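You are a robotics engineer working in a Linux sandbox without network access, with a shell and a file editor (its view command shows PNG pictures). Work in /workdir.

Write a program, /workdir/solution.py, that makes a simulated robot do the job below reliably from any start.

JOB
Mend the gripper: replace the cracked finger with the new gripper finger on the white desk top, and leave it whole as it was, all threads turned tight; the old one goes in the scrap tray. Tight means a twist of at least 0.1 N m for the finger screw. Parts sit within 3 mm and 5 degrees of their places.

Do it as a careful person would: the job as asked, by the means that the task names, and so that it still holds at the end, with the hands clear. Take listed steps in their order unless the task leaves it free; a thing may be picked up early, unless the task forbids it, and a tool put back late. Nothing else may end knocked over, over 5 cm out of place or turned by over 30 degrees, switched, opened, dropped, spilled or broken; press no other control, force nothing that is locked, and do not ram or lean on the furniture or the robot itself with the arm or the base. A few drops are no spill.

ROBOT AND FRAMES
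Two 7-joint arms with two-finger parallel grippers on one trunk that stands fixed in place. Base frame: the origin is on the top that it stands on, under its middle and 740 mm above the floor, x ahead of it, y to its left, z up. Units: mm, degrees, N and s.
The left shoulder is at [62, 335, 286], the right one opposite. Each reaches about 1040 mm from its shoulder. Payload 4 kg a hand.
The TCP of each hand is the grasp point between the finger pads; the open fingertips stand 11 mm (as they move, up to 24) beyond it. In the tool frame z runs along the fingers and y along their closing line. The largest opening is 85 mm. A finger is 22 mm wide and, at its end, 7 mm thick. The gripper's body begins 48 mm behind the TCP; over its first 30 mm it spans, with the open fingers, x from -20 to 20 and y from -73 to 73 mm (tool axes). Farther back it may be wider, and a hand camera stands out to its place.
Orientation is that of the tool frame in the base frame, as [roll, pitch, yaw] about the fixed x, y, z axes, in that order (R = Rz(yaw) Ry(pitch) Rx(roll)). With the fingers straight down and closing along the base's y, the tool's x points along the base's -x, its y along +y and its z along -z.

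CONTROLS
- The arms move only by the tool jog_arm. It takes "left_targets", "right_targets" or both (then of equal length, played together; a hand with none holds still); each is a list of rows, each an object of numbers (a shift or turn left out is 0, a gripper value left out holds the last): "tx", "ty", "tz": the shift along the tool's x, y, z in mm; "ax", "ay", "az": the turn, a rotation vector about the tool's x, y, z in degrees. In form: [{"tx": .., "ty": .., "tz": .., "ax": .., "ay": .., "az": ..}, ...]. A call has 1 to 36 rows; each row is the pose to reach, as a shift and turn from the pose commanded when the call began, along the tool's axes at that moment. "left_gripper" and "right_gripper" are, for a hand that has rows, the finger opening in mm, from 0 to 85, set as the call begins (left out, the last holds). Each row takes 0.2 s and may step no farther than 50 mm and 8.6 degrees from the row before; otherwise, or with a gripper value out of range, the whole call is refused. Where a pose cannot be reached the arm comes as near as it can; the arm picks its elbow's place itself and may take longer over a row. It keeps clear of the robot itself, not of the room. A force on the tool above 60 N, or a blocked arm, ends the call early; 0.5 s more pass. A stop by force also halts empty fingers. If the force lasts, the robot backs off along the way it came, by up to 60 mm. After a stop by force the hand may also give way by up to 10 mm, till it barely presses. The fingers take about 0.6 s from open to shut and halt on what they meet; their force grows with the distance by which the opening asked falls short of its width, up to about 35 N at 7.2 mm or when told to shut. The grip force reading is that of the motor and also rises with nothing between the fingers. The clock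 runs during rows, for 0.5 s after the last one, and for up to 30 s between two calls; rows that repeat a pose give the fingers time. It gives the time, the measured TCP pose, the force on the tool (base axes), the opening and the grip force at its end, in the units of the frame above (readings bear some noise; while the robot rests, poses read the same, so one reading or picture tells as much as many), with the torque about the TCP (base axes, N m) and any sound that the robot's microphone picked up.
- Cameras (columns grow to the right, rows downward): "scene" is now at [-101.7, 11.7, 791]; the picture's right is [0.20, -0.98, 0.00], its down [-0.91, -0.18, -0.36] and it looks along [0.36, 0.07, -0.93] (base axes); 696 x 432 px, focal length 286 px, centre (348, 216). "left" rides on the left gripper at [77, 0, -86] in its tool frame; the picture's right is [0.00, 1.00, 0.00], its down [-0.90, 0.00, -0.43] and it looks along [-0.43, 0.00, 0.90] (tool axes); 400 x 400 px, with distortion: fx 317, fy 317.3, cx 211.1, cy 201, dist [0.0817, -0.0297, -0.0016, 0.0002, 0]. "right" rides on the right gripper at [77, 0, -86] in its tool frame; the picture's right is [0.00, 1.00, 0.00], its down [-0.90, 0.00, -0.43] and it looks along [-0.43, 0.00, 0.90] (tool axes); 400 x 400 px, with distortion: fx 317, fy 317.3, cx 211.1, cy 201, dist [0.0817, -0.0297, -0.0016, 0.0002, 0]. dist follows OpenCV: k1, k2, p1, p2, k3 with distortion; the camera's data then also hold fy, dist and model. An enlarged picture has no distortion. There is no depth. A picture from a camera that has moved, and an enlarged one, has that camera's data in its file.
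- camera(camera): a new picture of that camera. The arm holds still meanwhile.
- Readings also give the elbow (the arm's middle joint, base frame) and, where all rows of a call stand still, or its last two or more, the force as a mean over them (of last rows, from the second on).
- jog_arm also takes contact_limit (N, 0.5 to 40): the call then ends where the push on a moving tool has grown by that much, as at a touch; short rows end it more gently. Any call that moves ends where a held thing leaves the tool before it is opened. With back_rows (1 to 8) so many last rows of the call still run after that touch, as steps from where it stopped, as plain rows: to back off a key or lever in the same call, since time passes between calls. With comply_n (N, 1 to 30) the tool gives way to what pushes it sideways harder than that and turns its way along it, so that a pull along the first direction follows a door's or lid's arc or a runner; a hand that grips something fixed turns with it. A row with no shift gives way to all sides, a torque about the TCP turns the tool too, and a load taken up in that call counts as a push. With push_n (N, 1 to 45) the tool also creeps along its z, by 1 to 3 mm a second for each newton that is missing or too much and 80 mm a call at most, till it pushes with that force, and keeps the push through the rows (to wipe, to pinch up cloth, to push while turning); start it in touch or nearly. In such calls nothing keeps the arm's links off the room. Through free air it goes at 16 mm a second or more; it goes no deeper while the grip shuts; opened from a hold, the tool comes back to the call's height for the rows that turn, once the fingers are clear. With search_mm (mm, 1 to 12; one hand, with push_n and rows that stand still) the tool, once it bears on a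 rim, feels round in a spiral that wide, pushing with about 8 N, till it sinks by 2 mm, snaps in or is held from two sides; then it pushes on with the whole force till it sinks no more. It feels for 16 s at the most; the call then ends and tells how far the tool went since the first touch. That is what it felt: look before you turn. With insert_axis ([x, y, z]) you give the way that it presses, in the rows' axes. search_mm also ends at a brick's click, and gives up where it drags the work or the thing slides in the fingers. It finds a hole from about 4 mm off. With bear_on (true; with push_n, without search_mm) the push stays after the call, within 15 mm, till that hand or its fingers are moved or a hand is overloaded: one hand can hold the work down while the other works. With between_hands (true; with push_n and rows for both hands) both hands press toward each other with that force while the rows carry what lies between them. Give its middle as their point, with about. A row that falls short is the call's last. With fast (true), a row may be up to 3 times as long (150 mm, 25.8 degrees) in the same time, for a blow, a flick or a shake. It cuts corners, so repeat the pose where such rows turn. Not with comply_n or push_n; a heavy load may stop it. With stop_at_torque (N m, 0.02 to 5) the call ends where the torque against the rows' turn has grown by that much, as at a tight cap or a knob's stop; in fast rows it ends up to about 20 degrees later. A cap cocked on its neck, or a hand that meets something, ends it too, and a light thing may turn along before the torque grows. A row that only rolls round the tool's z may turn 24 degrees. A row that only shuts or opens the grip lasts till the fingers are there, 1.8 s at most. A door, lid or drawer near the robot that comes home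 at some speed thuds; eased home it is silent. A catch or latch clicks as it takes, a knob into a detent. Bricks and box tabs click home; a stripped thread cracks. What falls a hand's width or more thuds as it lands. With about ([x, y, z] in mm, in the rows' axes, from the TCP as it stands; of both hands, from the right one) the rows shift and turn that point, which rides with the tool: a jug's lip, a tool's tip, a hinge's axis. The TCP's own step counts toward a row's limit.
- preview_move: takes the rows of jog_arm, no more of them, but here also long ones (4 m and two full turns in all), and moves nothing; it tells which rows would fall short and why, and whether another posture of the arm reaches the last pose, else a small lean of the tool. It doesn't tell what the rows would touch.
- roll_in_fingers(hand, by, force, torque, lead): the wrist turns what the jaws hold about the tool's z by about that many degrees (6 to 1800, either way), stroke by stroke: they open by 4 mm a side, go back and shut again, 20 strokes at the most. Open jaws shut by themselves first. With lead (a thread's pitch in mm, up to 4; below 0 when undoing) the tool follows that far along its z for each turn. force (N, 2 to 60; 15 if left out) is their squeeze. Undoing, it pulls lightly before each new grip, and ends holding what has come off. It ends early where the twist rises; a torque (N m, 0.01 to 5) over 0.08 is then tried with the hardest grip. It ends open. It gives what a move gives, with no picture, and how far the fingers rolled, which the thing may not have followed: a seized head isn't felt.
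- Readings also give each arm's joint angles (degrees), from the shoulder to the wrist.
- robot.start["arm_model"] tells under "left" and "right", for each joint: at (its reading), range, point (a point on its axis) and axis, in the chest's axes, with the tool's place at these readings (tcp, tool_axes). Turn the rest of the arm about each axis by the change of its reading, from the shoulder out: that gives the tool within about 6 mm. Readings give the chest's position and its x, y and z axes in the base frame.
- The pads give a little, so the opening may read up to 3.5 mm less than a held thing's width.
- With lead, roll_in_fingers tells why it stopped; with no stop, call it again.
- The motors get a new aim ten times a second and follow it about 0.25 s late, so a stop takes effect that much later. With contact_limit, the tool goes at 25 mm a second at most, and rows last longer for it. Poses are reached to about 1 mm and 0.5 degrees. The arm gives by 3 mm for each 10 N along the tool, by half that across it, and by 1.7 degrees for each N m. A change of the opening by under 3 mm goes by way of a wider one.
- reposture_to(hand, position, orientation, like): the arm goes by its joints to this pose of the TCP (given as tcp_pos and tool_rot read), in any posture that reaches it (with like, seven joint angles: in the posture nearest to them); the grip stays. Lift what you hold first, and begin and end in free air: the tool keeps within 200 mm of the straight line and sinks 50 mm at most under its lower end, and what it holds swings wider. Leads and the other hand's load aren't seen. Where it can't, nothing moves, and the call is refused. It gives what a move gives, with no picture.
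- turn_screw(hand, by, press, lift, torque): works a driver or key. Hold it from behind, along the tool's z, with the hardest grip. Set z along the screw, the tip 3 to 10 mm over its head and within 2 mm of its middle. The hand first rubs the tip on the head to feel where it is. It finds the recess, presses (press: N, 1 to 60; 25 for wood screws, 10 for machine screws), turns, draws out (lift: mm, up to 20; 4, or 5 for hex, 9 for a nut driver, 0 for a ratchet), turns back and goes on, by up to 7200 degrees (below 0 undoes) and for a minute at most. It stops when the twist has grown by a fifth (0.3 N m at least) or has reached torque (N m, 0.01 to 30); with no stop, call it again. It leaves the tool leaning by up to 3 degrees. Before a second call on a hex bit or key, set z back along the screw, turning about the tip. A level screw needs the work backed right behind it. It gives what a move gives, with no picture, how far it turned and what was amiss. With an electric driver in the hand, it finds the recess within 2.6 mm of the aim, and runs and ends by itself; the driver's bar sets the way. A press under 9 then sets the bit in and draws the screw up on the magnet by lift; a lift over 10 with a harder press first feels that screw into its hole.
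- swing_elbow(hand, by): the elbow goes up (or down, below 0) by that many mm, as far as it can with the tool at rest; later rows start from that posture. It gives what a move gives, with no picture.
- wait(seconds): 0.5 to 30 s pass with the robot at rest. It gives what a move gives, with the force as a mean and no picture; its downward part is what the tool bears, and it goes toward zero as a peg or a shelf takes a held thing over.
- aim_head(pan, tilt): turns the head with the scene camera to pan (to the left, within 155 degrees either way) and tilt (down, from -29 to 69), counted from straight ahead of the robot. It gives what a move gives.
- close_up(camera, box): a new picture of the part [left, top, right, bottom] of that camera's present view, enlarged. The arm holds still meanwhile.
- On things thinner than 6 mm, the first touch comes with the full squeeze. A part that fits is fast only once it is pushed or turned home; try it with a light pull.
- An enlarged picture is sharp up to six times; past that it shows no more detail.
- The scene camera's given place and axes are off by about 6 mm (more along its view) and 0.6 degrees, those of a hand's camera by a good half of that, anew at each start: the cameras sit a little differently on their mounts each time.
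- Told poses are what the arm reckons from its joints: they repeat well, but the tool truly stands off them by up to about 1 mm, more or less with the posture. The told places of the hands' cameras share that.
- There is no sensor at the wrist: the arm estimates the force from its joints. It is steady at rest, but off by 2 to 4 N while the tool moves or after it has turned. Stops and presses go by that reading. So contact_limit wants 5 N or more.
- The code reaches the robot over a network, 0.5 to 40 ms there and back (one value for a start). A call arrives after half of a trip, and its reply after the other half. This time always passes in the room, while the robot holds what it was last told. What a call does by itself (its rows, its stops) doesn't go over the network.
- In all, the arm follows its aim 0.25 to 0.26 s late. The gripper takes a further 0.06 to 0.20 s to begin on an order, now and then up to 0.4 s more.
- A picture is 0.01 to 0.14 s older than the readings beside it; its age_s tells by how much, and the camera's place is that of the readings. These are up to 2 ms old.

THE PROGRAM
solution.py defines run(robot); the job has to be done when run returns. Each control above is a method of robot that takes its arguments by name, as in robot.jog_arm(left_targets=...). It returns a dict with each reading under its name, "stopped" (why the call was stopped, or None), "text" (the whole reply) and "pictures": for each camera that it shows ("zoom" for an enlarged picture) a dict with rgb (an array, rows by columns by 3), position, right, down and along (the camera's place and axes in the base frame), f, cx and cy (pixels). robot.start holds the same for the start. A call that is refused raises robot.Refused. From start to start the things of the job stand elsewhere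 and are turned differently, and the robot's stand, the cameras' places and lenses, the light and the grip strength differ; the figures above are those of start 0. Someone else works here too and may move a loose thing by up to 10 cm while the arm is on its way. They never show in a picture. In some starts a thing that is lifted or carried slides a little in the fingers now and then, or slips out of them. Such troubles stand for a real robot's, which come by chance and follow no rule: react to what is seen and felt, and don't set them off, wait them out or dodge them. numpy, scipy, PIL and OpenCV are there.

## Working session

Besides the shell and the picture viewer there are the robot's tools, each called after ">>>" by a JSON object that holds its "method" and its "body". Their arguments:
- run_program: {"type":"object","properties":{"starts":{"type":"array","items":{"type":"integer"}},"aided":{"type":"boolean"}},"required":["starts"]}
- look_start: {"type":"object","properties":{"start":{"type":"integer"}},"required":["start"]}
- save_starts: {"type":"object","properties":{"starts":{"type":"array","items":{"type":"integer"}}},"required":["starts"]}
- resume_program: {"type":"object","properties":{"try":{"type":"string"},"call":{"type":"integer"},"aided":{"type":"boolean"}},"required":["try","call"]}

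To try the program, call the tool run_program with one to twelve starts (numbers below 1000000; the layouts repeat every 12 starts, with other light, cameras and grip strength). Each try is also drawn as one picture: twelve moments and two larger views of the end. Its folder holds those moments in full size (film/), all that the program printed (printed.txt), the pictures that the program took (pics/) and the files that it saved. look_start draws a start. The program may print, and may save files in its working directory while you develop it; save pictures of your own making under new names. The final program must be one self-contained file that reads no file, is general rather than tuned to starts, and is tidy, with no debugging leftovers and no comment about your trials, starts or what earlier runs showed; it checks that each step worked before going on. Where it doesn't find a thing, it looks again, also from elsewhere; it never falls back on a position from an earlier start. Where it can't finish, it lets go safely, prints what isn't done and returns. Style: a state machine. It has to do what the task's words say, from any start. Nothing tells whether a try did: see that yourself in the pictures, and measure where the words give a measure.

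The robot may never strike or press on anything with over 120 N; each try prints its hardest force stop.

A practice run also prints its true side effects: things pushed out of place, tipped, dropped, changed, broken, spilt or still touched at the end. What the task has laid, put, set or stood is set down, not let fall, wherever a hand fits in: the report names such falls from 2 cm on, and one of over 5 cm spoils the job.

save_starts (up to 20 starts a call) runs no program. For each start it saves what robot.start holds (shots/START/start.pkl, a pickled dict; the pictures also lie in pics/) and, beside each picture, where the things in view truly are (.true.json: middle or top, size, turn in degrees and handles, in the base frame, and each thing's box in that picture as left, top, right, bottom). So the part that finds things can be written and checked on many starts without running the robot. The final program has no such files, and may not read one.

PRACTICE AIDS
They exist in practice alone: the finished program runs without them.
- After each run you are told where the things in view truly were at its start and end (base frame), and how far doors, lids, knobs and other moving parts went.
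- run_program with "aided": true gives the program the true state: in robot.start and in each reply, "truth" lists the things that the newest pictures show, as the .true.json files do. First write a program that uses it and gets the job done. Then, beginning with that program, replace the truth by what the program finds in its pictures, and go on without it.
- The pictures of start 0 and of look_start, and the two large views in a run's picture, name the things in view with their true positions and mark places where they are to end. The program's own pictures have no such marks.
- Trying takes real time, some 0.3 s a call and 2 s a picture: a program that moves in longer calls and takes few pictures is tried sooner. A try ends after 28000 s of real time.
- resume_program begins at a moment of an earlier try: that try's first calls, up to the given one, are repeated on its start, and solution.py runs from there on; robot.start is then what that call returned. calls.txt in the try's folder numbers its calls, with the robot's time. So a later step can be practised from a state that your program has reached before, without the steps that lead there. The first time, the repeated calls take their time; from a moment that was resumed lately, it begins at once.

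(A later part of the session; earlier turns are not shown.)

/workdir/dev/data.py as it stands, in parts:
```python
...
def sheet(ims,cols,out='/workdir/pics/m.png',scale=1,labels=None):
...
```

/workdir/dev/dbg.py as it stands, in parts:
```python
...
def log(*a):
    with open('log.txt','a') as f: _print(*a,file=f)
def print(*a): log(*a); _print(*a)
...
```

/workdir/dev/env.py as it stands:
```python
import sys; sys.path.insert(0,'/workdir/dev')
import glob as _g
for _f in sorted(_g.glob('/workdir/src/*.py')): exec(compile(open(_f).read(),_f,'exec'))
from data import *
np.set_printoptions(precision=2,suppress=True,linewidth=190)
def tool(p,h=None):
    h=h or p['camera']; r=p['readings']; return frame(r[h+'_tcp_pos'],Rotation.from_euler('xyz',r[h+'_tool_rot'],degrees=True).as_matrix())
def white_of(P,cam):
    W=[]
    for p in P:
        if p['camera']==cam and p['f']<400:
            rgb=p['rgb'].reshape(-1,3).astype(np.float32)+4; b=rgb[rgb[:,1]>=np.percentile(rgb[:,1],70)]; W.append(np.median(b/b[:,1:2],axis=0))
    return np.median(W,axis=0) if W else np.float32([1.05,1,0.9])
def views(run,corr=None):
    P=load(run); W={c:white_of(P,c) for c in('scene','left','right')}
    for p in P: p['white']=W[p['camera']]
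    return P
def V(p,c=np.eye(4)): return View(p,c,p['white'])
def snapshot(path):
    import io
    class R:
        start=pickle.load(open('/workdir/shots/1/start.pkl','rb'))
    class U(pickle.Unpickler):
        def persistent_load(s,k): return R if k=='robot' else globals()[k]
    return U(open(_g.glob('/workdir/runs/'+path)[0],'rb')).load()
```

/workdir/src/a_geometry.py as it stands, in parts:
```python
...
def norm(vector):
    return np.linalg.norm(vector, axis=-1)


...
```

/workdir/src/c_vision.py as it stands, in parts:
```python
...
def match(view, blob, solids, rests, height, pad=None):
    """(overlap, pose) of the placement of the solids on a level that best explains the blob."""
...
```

```bash
cd /workdir; awk '/== pass_driver_back/{f=1} f' runs/046_start53/log.txt | cut -c1-200 | head -12; awk '/== take_old_finger/{f=1} /== retrieve/{f=0} f' runs/046_start59/log.txt | grep -v "close_up" | cut -c1-200 | head -95
```

```text
== pass_driver_back call 525 t 1006 cpu 20
MEET 3.9038652911578553 0.44554023055951825 [210.68  27.5  243.72] [-0.01  0.57 -0.82]
  526 repos t 1010.2 r [168.2, -21.3, 255.5] [-170.5, -19.8, 41.5] F [0.0, 0.5, -0.1] op 0.0 19.6 q [34, -9, -32, 128, -8, 38, -18] like [46, -7, 0, 132, -42, 37, 49] STOP stopped (right hand): the he
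pass_driver_back: the screwdriver has slipped out of the fingers
== recover call 526 t 1010 cpu 20
  527 jog_a t 1011.4 r [168.2, -21.3, 255.4] [-170.5, -19.8, 41.5] F [-0.4, 0.4, 0.6] op 20.0 0.1 q [34, -9, -32, 128, -8, 38, -18]   
== find_lost call 527 t 1011 cpu 20
  528 repos t 1015.1 r [377.7, -291.4, 429.9] [180.0, 0.1, 7.1] F [-1.9, 0.0, -0.1] op 20.0 0.0 q [7, 1, 0, 83, 0, 96, 0] like [7, 1, 0, 83, 0, 96, 0]  
  529 close_up scene t None
  530 close_up scene t None
  531 close_up scene t None
  532 close_up scene t None
== take_old_finger call 210 t 474 cpu 10
  211 repos t 477.7 r [374.8, -283.0, 497.4] [175.5, 4.9, 53.4] F [0.6, -2.4, -0.9] op 31.2 32.9 q [12, 3, -3, 68, 7, 109, 41] like [15, 3, 0, 69, 7, 109, 41]  
  212 repos t 480.7 r [225.8, -424.3, 469.9] [-180.0, -0.1, -29.4] F [1.7, -0.9, -0.7] op 0.0 30.1 q [-28, -15, 1, 89, 0, 106, 0] like [-30, -15, 0, 89, 0, 106, 0] STOP stopped (right hand): the held 
take_old_finger: the screwdriver has slipped out of the fingers
== recover call 212 t 481 cpu 11
  213 jog_a t 481.8 r [225.8, -424.2, 469.9] [-180.0, -0.1, -29.4] F [2.5, -1.5, -0.3] op 20.0 0.0 q [-28, -15, 1, 89, 0, 106, 0]   
== find_lost call 213 t 482 cpu 11
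  214 repos t 483.1 r [285.2, -460.4, 429.5] [-180.0, 0.1, -29.9] F [0.8, -0.7, -1.8] op 20.0 0.1 q [-28, -7, 2, 91, 0, 97, 0] like [-30, -7, 0, 91, 0, 97, 0]  
CAND screwdriver []
CAND screwdriver []
CAND screwdriver [(1.0, '[  90.8 -529.8   17.7] yaw 29.6 tilt 3'), (0.7, '[ 179.3 -482.1   18. ] yaw -152.8 tilt 3')]
== take_old_finger call 221 t 483 cpu 11
  222 repos t 488.3 l [111.2, 44.7, 278.4] [-179.9, 0.2, -90.1] F [2.7, 0.7, -1.1] op 46.0 0.0 q [7, 6, -77, 111, 7, 68, 3] like [-8, 7, -95, 112, 7, 69, 0]  
  223 jog_a t 489.4 l [111.2, 44.7, 279.4] [-179.9, 0.2, -90.1] F [2.6, -0.1, -0.9] op 38.1 0.1 q [7, 6, -77, 110, 6, 68, 4]   
CAND old finger [(0.97, '[109.4  68.2  74. ] yaw 89.6 tilt 0')]
  225 jog_a t 491.0 l [109.2, 43.4, 219.0] [179.9, 0.3, -90.5] F [3.6, 0.0, -0.4] op 38.1 0.1 q [20, 14, -70, 118, 16, 58, -8]   
CAND old finger [(0.98, '[109.8  68.2  74. ] yaw 89.9 tilt 0')]
  227 jog_a t 492.8 l [109.7, 43.4, 177.5] [179.8, 0.2, -90.0] F [1.8, 0.2, -0.2] op 38.1 0.0 q [28, 19, -64, 123, 22, 50, -15]   
  228 jog_a t 493.7 l [109.1, 43.2, 149.1] [179.9, 0.1, -90.0] F [2.0, 0.8, -0.7] op 38.1 0.0 q [33, 22, -59, 126, 27, 45, -20]   
  229 jog_a t 494.8 l [109.2, 43.0, 148.9] [179.9, 0.1, -90.0] F [1.9, 0.6, -0.9] op 22.0 38.6 q [34, 22, -59, 126, 27, 45, -20]   
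  230 jog_a t 496.3 l [109.7, 43.3, 163.1] [179.9, 0.1, -90.0] F [0.8, -0.9, -1.8] op 22.0 37.5 q [31, 20, -61, 125, 24, 48, -17]   
PRESS short -0.10
  231 jog_a t 497.6 l [110.1, 43.0, 228.9] [179.9, 0.0, -90.0] F [0.8, 0.1, 0.1] op 22.0 37.6 q [18, 13, -71, 117, 14, 59, -6]   
== scrap_old_finger call 231 t 498 cpu 14
  232 repos t 500.1 r [300.0, -330.0, 430.0] [-179.9, 0.0, 0.1] F [0.2, -0.5, 0.3] op 20.0 0.0 q [0, -10, 0, 93, 0, 97, 0] like [0, -10, 0, 93, 0, 97, 0]  
  233 repos t 504.6 l [126.2, -70.8, 319.1] [179.8, 0.1, -0.1] F [2.2, 0.0, -0.8] op 22.0 38.0 q [79, 14, -2, 89, 0, 78, -81] like [81, 14, 0, 89, 0, 78, -81]  
CAND tray [(0.98, '[  50.5 -169.9    0. ] yaw 94.9 tilt 0')]
  235 jog_a t 506.2 l [75.0, -169.9, 218.6] [179.8, 0.1, -0.1] F [1.8, 1.1, -0.4] op 22.0 37.6 q [86, 30, -3, 83, 2, 67, -89]   
  236 jog_a t 507.9 l [74.9, -169.2, 93.2] [179.8, 0.0, -0.1] F [2.7, -0.5, 0.2] op 22.0 37.8 q [86, 39, -3, 93, 2, 48, -90]   
  237 jog_a t 509.6 l [75.9, -170.6, 87.7] [179.6, 0.2, -0.1] F [-0.4, 0.3, 1.0] op 22.0 37.8 q [86, 40, -3, 93, 2, 47, -90]  STOP stopped in row 6 (left hand): the force on the tool changed by as muc
PRESS short 10.70
  238 jog_a t 510.3 l [76.0, -169.4, 87.7] [-179.8, 0.2, -0.1] F [-0.6, 0.6, 0.2] op 22.0 37.6 q [86, 40, -3, 93, 2, 48, -90]   
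  239 jog_a t 511.4 l [75.5, -169.8, 86.5] [-179.8, 0.2, -0.1] F [-0.8, 1.1, -0.2] op 38.1 0.1 q [86, 40, -3, 93, 2, 48, -90]   
  240 jog_a t 512.4 l [74.5, -168.8, 139.0] [-179.6, -0.2, 0.0] F [-0.8, 0.3, -0.5] op 37.6 0.2 q [87, 36, -3, 90, 2, 55, -90]   
short 8.700000000000003
== take_new_finger call 240 t 512 cpu 14
  241 repos t 514.5 r [285.1, -460.2, 430.0] [-179.9, -0.1, -30.1] F [1.4, -1.4, 1.5] op 20.0 0.2 q [-28, -7, 2, 91, 0, 96, 0] like [-30, -7, 0, 91, 0, 97, 0]  
  242 repos t 517.0 l [279.0, -62.5, 200.3] [179.8, 14.9, 49.9] F [-1.0, -0.5, -0.8] op 37.6 0.1 q [52, 23, 1, 100, -19, 55, -90] like [51, 23, 0, 100, -18, 55, -91]  
  243 jog_a t 517.8 l [278.7, -62.8, 200.3] [179.8, 14.9, 49.8] F [-0.9, 0.0, -0.8] op 37.6 0.0 q [52, 23, 1, 100, -18, 55, -90]   
CAND new finger [(0.93, '[221.3 -94.7   0. ] yaw -130.1 tilt 0')]
  245 jog_a t 519.0 l [251.5, -58.4, 142.0] [179.8, 14.9, 49.8] F [-1.2, 0.5, 0.6] op 37.6 0.1 q [53, 26, 0, 109, -21, 43, -88]   
CAND new finger [(0.95, '[220.8 -94.9   0. ] yaw -132.4 tilt 0')]
  247 jog_a t 520.1 l [245.3, -68.3, 101.5] [-179.9, 14.9, 47.6] F [-1.9, -0.1, 0.8] op 37.6 0.1 q [53, 31, -2, 110, -22, 38, -85]   
  248 jog_a t 521.0 l [240.1, -73.4, 73.6] [-179.9, 14.9, 47.6] F [-1.1, -0.3, -0.3] op 37.6 0.0 q [53, 35, -3, 111, -24, 33, -84]   
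  249 jog_a t 522.1 l [240.2, -73.2, 74.7] [-179.9, 14.9, 47.6] F [-1.2, 0.0, 0.7] op 22.0 37.9 q [53, 35, -3, 111, -24, 33, -84]   
  250 jog_a t 523.7 l [240.2, -73.5, 154.6] [-179.9, 14.8, 47.6] F [-1.7, 1.4, -1.1] op 0.0 21.7 q [56, 26, 0, 106, -20, 46, -90]   
take_new_finger: the new finger has slipped out of the fingers
== recover call 250 t 524 cpu 15
  251 jog_a t 524.8 l [240.2, -73.6, 154.5] [-179.9, 14.8, 47.6] F [-1.2, 1.0, -0.4] op 20.0 0.0 q [56, 26, 0, 106, -20, 46, -90]   
== find_lost call 251 t 525 cpu 15
  252 repos t 530.2 l [377.7, 291.4, 429.6] [-179.9, -0.2, -6.9] F [-0.7, -0.6, -0.3] op 20.0 0.2 q [15, 1, 8, 83, 0, 96, 0] like [7, 1, 0, 83, 0, 96, 0]  
CAND new finger [(0.91, '[289.2 -81.8  32. ] yaw -115.1 tilt 90'), (0.75, '[-124.8   54.2   12. ] yaw -178.4 tilt 90'), (0.7, '[-127.9   58.6   12. ] yaw 174.3 tilt 90')]
== take_new_finger call 257 t 530 cpu 18
  258 repos t 542.1 l [339.9, 26.7, 121.5] [179.7, 44.9, 64.8] F [-0.7, 1.5, 0.4] op 20.0 0.0 q [15, 36, 0, 118, -60, 54, -32] like [16, 37, 0, 118, -59, 54, -32]  
  259 jog_a t 543.0 l [340.0, 26.7, 121.5] [179.7, 44.9, 64.7] F [0.0, 2.2, 0.5] op 38.1 0.0 q [15, 36, 0, 118, -60, 54, -32]   
CAND new finger [(0.95, '[285.6 -36.6   0. ] yaw 63.8 tilt 0')]
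  261 repos t 547.3 l [299.5, 330.0, 430.4] [-180.0, 0.0, -0.1] F [-1.6, 0.4, -0.4] op 38.1 0.0 q [0, -10, 1, 93, 0, 97, 0] like [0, -10, 0, 93, 0, 97, 0]  
  262 repos t 551.9 r [290.8, -25.0, 199.5] [179.8, 15.0, 64.0] F [0.0, -2.0, 1.2] op 20.0 0.1 q [53, 27, -2, 94, 3, 74, 7] like [55, 27, 0, 94, 2, 74, 8]  
  263 jog_a t 553.0 r [291.1, -25.2, 199.5] [179.8, 15.0, 64.0] F [1.8, -1.3, 0.7] op 38.1 0.1 q [53, 27, -2, 94, 3, 74, 7]   
CAND new finger [(0.98, '[287.9 -34.5   0. ] yaw 64.5 tilt 0')]
  265 jog_a t 554.3 r [286.6, -37.4, 141.4] [179.9, 15.2, 64.5] F [0.6, -1.8, 1.3] op 38.1 0.0 q [53, 31, -2, 101, 4, 64, 7]   
CAND new finger [(0.98, '[287.7 -34.3   0. ] yaw 64.2 tilt 0')]
  267 jog_a t 555.4 r [282.2, -46.8, 101.3] [179.9, 15.1, 64.5] F [-0.3, -0.3, 0.0] op 38.1 0.1 q [53, 34, -2, 105, 5, 56, 7]   
  268 jog_a t 556.3 r [278.7, -53.3, 74.3] [179.9, 15.2, 64.0] F [0.8, -2.1, -0.5] op 38.1 0.1 q [52, 36, -2, 108, 5, 51, 6]   
  269 jog_a t 557.4 r [278.7, -53.3, 74.5] [179.8, 15.1, 64.0] F [1.7, -2.8, 0.3] op 24.0 38.0 q [52, 36, -2, 108, 5, 51, 6]   
  270 jog_a t 558.7 r [278.2, -53.2, 155.1] [179.9, 15.1, 64.0] F [1.2, -3.4, 0.3] op 24.0 37.7 q [53, 28, -2, 103, 4, 64, 8]   
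== fit_new_finger call 270 t 559 cpu 25
  271 repos t 561.0 r [110.4, 49.4, 228.5] [179.9, 15.0, 90.0] F [0.9, -1.5, 1.2] op 24.0 38.2 q [83, 25, -1, 91, 2, 79, 5] like [84, 25, 0, 91, 2, 79, 6]  
  272 jog_a t 562.1 r [111.3, 49.0, 162.2] [179.9, 15.0, 89.9] F [0.5, -1.3, 1.7] op 24.0 37.5 q [82, 30, -2, 97, 3, 68, 5]   
  273 jog_a t 564.0 r [111.3, 48.9, 152.0] [179.9, 14.8, 89.9] F [1.0, 1.5, 1.9] op 24.0 37.5 q [82, 31, -2, 98, 3, 66, 4]  STOP stopped in row 6 (right hand): the force on the tool changed by as much
PRESS short 5.51
  274 jog_a t 564.7 r [111.3, 48.9, 152.0] [179.9, 14.8, 89.9] F [1.0, 1.3, 1.6] op 24.0 37.7 q [82, 31, -2, 98, 3, 66, 4]   
  275 jog_a t 565.6 r [111.3, 48.9, 150.8] [179.8, 14.8, 89.9] F [0.0, 0.1, 0.7] op 38.1 0.1 q [82, 31, -2, 98, 3, 66, 4]   
  276 jog_a t 566.5 r [110.9, 63.9, 206.4] [-179.9, 15.1, 90.0] F [-0.5, -0.5, -0.6] op 38.1 0.1 q [82, 29, -3, 90, 3, 77, 5]   
short 3.511112605663982
== align_new_finger call 276 t 566 cpu 25
  277 repos t 568.6 r [111.3, 78.8, 186.0] [-179.9, 0.2, 90.1] F [1.4, -1.0, -1.9] op 38.1 0.1 q [82, 22, 0, 103, 0, 55, 8] like [83, 22, 0, 104, 0, 55, 7]  
holes [[ 2.09 -1.29  0.  ]
 [-0.51 -2.68  0.  ]] [0. 0.]
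align_new_finger: the new finger's holes are not to be seen
== recover call 278 t 569 cpu 26
== find_lost call 278 t 569 cpu 26
  279 repos t 572.9 r [377.6, -291.7, 430.2] [-179.9, -0.1, 6.9] F [3.6, -1.6, -2.4] op 38.1 0.1 q [17, 1, 11, 83, 0, 96, 0] like [7, 1, 0, 83, 0, 96, 0]  
CAND new finger [(0.92, '[128.4  51.8  74. ] yaw 95.0 tilt 0'), (0.75, '[-124.7   53.4   12. ] yaw -178.3 tilt 90'), (0.7, '[-128.    58.3   12. ] yaw 174.3 tilt 90')]
== align_new_finger call 284 t 573 cpu 28
  285 repos t 580.7 r [110.7, 78.6, 185.7] [179.9, -0.2, -9.8] F [1.5, 0.9, -2.5] op 38.1 0.0 q [83, 22, 0, 104, 0, 55, -93] like [83, 22, 0, 104, 0, 55, -93]  
holes [[-6.03 -0.34  0.  ]
 [-5.79  1.01  0.  ]] [0.   0.01]
align_new_finger: the new finger's holes are not to be seen
== recover call 286 t 581 cpu 28
== find_lost call 286 t 581 cpu 28
  287 repos t 586.2 r [377.2, -291.1, 430.1] [-180.0, -0.1, 6.9] F [0.4, 0.2, -3.1] op 38.1 0.0 q [14, 1, 8, 83, 0, 96, 0] like [7, 1, 0, 83, 0, 96, 0]  
CAND new finger [(0.92, '[128.1  51.7  74. ] yaw 95.0 tilt 0'), (0.75, '[-125.3   54.5   12. ] yaw -179.4 tilt 90'), (0.71, '[-128.1   58.4   12. ] yaw 174.5 tilt 90')]
== align_new_finger call 292 t 586 cpu 30
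  293 repos t 594.0 r [110.9, 78.6, 185.6] [179.9, 0.2, -10.1] F [1.1, -1.0, -2.3] op 38.1 0.1 q [82, 22, -1, 104, 0, 55, -93] like [83, 22, 0, 104, 0, 55, -93]  
```

View /workdir/runs/046_start53/film.png

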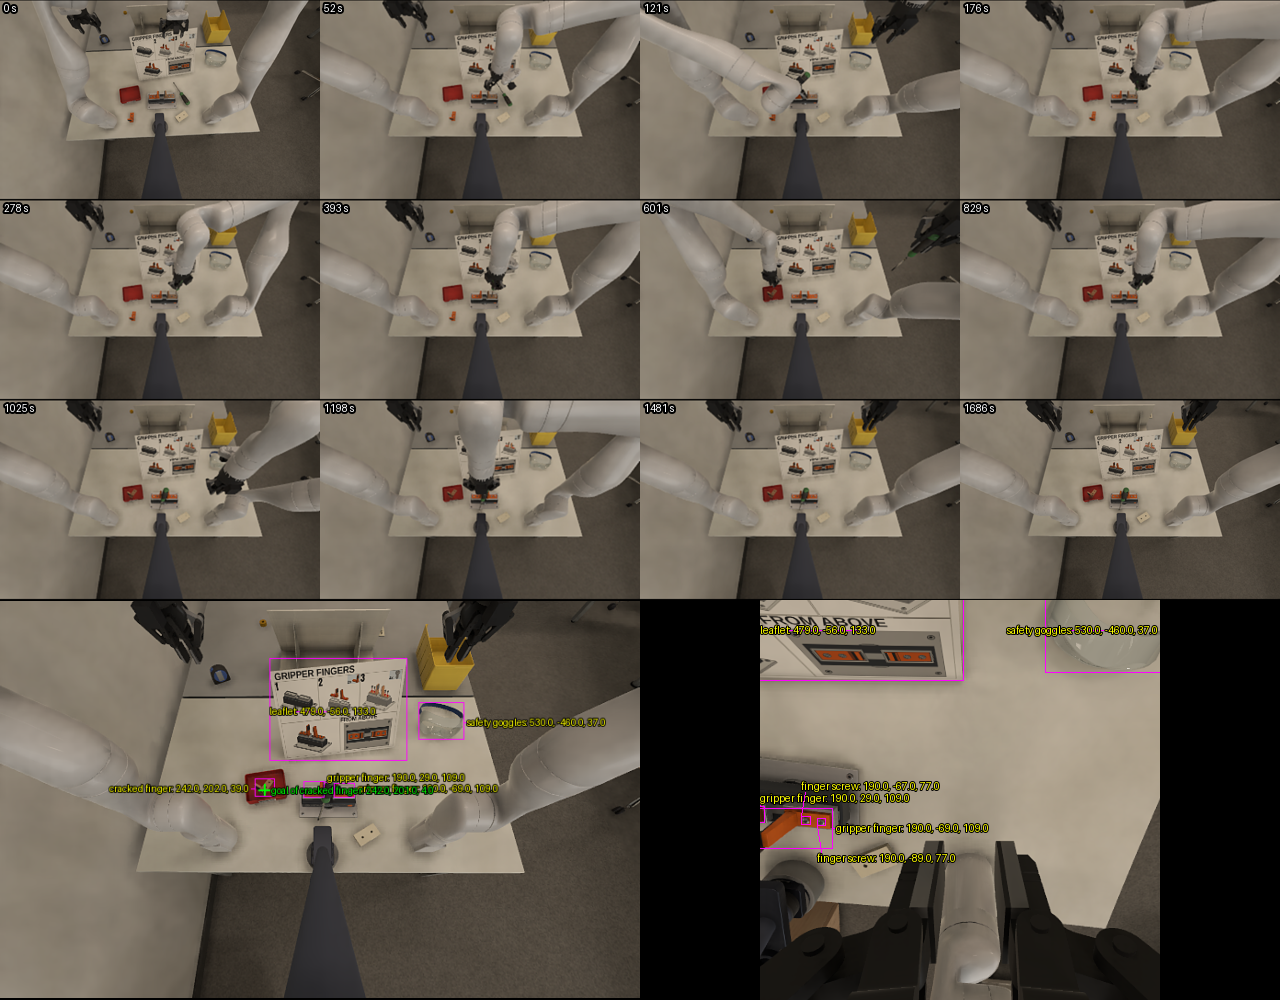

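```bash
cd /workdir; cat > /tmp/a.py <<'E'
exec(open('/workdir/dev/env.py').read())
P=views('046_start59')
S=[p for p in P if p['n'] in (244,246,260,264,266,278)]
for p in S: print(p['n'],[{k:v for k,v in t.items() if k!='box'} for t in p['truth'] if t['name']=='gripper finger'])
Q=views('046_start53'); S+=[p for p in Q if p['n']>530 and p['camera']!='scene' and any('driver' in t['name'] for t in p['truth'] or [])][:3]
for p in S[6:]: print(p['n'],[{k:v for k,v in t.items() if k!='box'} for t in p['truth'] if 'driver' in t['name']])
sheet([p['rgb'] for p in S],3,labels=[p['n'] for p in S])
E
python3 /tmp/a.py | cut -c1-300
```

```text
244 [{'name': 'gripper finger', 'centre': [222.0, -95.0, 35.0], 'size': [64.0, 24.0, 70.0], 'yaw': -131.0, 'tilt': 0, 'foot_top_z': [0.0, 70.0]}, {'name': 'gripper finger', 'centre': [110.0, -29.0, 109.0], 'size': [64.0, 24.0, 70.0], 'yaw': -90.0, 'tilt': 0, 'foot_top_z': [74.0, 144.0]}]
246 [{'name': 'gripper finger', 'centre': [222.0, -95.0, 35.0], 'size': [64.0, 24.0, 70.0], 'yaw': -131.0, 'tilt': 0, 'foot_top_z': [0.0, 70.0]}, {'name': 'gripper finger', 'centre': [110.0, -29.0, 109.0], 'size': [64.0, 24.0, 70.0], 'yaw': -90.0, 'tilt': 0, 'foot_top_z': [74.0, 144.0]}]
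260 [{'name': 'gripper finger', 'centre': [286.0, -35.0, 32.0], 'size': [64.0, 24.0, 70.0], 'yaw': 88.0, 'tilt': 90, 'foot_top_z': [0.0, 64.0]}, {'name': 'gripper finger', 'centre': [110.0, -29.0, 109.0], 'size': [64.0, 24.0, 70.0], 'yaw': -90.0, 'tilt': 0, 'foot_top_z': [74.0, 144.0]}]
264 [{'name': 'gripper finger', 'centre': [286.0, -35.0, 32.0], 'size': [64.0, 24.0, 70.0], 'yaw': 88.0, 'tilt': 90, 'foot_top_z': [0.0, 64.0]}, {'name': 'gripper finger', 'centre': [110.0, -29.0, 109.0], 'size': [64.0, 24.0, 70.0], 'yaw': -90.0, 'tilt': 0, 'foot_top_z': [74.0, 144.0]}]
266 [{'name': 'gripper finger', 'centre': [286.0, -35.0, 32.0], 'size': [64.0, 24.0, 70.0], 'yaw': 88.0, 'tilt': 90, 'foot_top_z': [0.0, 64.0]}, {'name': 'gripper finger', 'centre': [110.0, -29.0, 109.0], 'size': [64.0, 24.0, 70.0], 'yaw': -90.0, 'tilt': 0, 'foot_top_z': [74.0, 144.0]}]
278 [{'name': 'gripper finger', 'centre': [111.0, 68.0, 108.0], 'size': [64.0, 24.0, 70.0], 'yaw': 98.0, 'tilt': 93, 'foot_top_z': [74.0, 141.0]}, {'name': 'gripper finger', 'centre': [110.0, -29.0, 109.0], 'size': [64.0, 24.0, 70.0], 'yaw': -90.0, 'tilt': 0, 'foot_top_z': [74.0, 144.0]}]
537 [{'name': 'cross screwdriver', 'centre': [154.0, -9.0, 94.0], 'size': [204.0, 34.0, 31.0], 'yaw': 153.0, 'tilt': 68, 'foot_top_z': [-7.0, 195.0], 'handles': [[177.0, -20.0, 144.0]]}]
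539 [{'name': 'cross screwdriver', 'centre': [154.0, -9.0, 94.0], 'size': [204.0, 34.0, 31.0], 'yaw': 153.0, 'tilt': 68, 'foot_top_z': [-7.0, 195.0], 'handles': [[177.0, -20.0, 144.0]]}]
541 [{'name': 'cross screwdriver', 'centre': [154.0, -9.0, 94.0], 'size': [204.0, 34.0, 31.0], 'yaw': 153.0, 'tilt': 68, 'foot_top_z': [-7.0, 195.0], 'handles': [[177.0, -20.0, 144.0]]}]
```

View /workdir/pics/m.png

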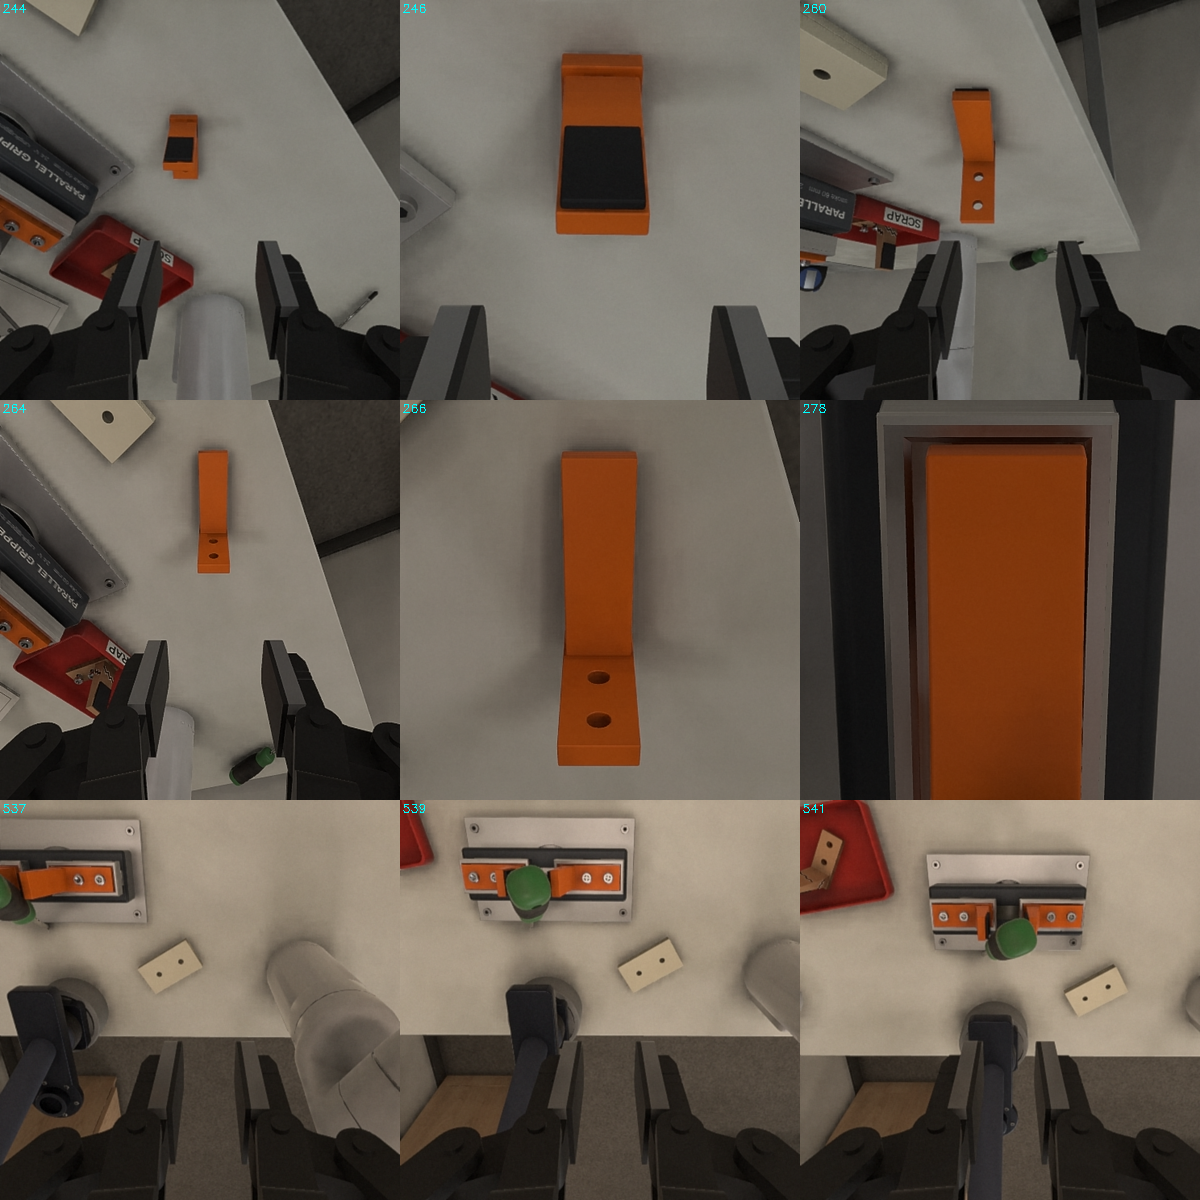

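```bash
cd /workdir; cat > dev/c1.py <<'E'
import re,glob,sys,numpy as np
from collections import OrderedDict
for f in sorted(glob.glob('/workdir/runs/'+sys.argv[1]+'/log.txt')):
    last={}; st=None; D=OrderedDict(); T=OrderedDict(); t0=0
    for l in open(f):
        if l.startswith('=='): st=l.split()[1]
        m=re.match(r'\s+(\d+) (\w+) t ([\d.]+) (\w) \[(.*?)\] .* op ([\d.]+) ([\d.]+)',l)
        if m:
            p=np.array(eval(m[5])); h=m[4]; held=float(m[7])>15 and float(m[6])>3
            if h in last and last[h][1]:
                d=np.linalg.norm(p-last[h][0]); k=st[:9]+('' if float(last[h][2])<26 or 'driver' in st or 'screws' in st else '*')
                if d>12: D[k]=D.get(k,0)+d
            last[h]=(p,held,m[6])
    print(f.split('/')[-2],round(sum(D.values())),' '.join(f'{k}:{v:.0f}' for k,v in D.items()))
E
python3 dev/c1.py '046*'; awk '/== fit_new/{f=1} /== align/{f=0} f' runs/046_start64/log.txt | cut -c1-220
```

```text
046_start48 7385 pick_driv:91 pass_driv:596 undo_scre:1170 take_old_*:679 take_old_:80 scrap_old:474 take_new_:81 fit_new_f:386 take_scre:161 set_screw:889 tighten_s:1582 check_scr:901 lay_drive:296
046_start49 5071 pick_driv:89 pass_driv:226 undo_scre:1680 recover*:48 take_old_*:488 take_old_:81 scrap_old:492 take_new_:81 fit_new_f:385 take_scre:80 set_screw:547 retrieve_:90 lay_drive:784
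046_start50 6413 pick_driv:90 pass_driv:987 undo_scre:772 take_old_*:255 take_old_:80 scrap_old:505 take_new_:80 fit_new_f:412 take_scre:161 set_screw:898 set_screw*:98 tighten_s:775 check_scr:481 lay_drive:819
046_start53 5641 pick_driv:90 pass_driv:384 undo_scre:657 take_old_*:607 take_old_:80 scrap_old:468 take_new_:80 fit_new_f:401 take_scre:160 set_screw:894 tighten_s:1300 recover*:47 check_scr:473
046_start59 4180 pick_driv:90 pass_driv:247 undo_scre:962 take_old_*:699 take_old_:80 scrap_old:422 take_new_:161 fit_new_f:276 retrieve_:90 lay_drive:1153
046_start63 9464 pick_driv:178 pass_driv:2379 undo_scre:883 take_old_*:624 take_old_:80 scrap_old:664 take_new_:80 fit_new_f:359 lay_drive:1747 take_scre:162 set_screw:928 tighten_s:852 check_scr:530
046_start64 7786 pick_driv:180 pass_driv:1484 undo_scre:686 take_old_*:326 take_old_:79 scrap_old:503 lay_drive:1331 take_new_:161 stop_over:298 fit_new_f:293 take_scre:160 set_screw:1037 tighten_s:768 check_scr:480
046_start68 6855 pick_driv:90 pass_driv:781 undo_scre:848 take_old_*:553 take_old_:81 scrap_old:513 take_new_*:87 take_new_:79 fit_new_f:459 take_scre:160 set_screw:930 tighten_s:1123 check_scr:545 lay_drive:607
== fit_new_finger call 277 t 595 cpu 24
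  278 repos t 597.7 r [224.3, -424.5, 430.2] [-180.0, -0.1, -30.0] F [2.1, 1.7, -2.5] op 38.0 0.2 q [-29, -17, 1, 97, 0, 99, 0] like [-30, -17, 0, 97, 0, 99, 0]  
  279 repos t 599.7 l [252.0, -96.3, 271.1] [179.8, 0.1, -66.5] F [-0.2, -0.8, -1.2] op 22.1 28.6 q [65, 24, -1, 83, 0, 73, 1] like [66, 23, 0, 84, 0, 73, 1]  
  280 repos t 601.1 l [190.0, -144.0, 228.9] [-179.8, -0.2, -89.7] F [-0.9, -0.1, -1.2] op 22.1 27.9 q [73, 28, -2, 84, 1, 68, 14] like [75, 28, 0, 83, 0, 68, 15]  
  281 jog_a t 602.3 l [189.9, -144.4, 164.0] [-179.9, -0.2, -90.1] F [-1.2, 1.5, 2.2] op 22.1 27.3 q [73, 32, -2, 90, 2, 58, 14]   
  282 jog_a t 603.5 l [189.9, -143.1, 162.5] [-179.9, 0.2, -90.1] F [0.3, 2.0, 2.7] op 22.1 28.2 q [73, 33, -2, 90, 2, 58, 14]  STOP stopped in row 4 (left hand): the force on the tool changed by as much as was asked; th
PRESS short 15.50
  283 jog_a t 604.3 l [189.9, -143.2, 162.5] [-179.9, 0.2, -90.1] F [0.5, 3.2, 3.2] op 22.1 27.8 q [73, 33, -2, 90, 2, 58, 14]   
  284 jog_a t 605.6 l [189.8, -143.0, 162.3] [-179.9, 0.1, -90.1] F [0.6, -0.1, -0.7] op 38.0 0.0 q [73, 33, -2, 90, 2, 58, 14]   
  285 jog_a t 606.5 l [190.6, -145.4, 209.6] [179.9, -0.3, -89.8] F [0.1, 0.3, -0.9] op 38.0 0.0 q [72, 30, -3, 86, 2, 65, 14]   
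short 13.5
```

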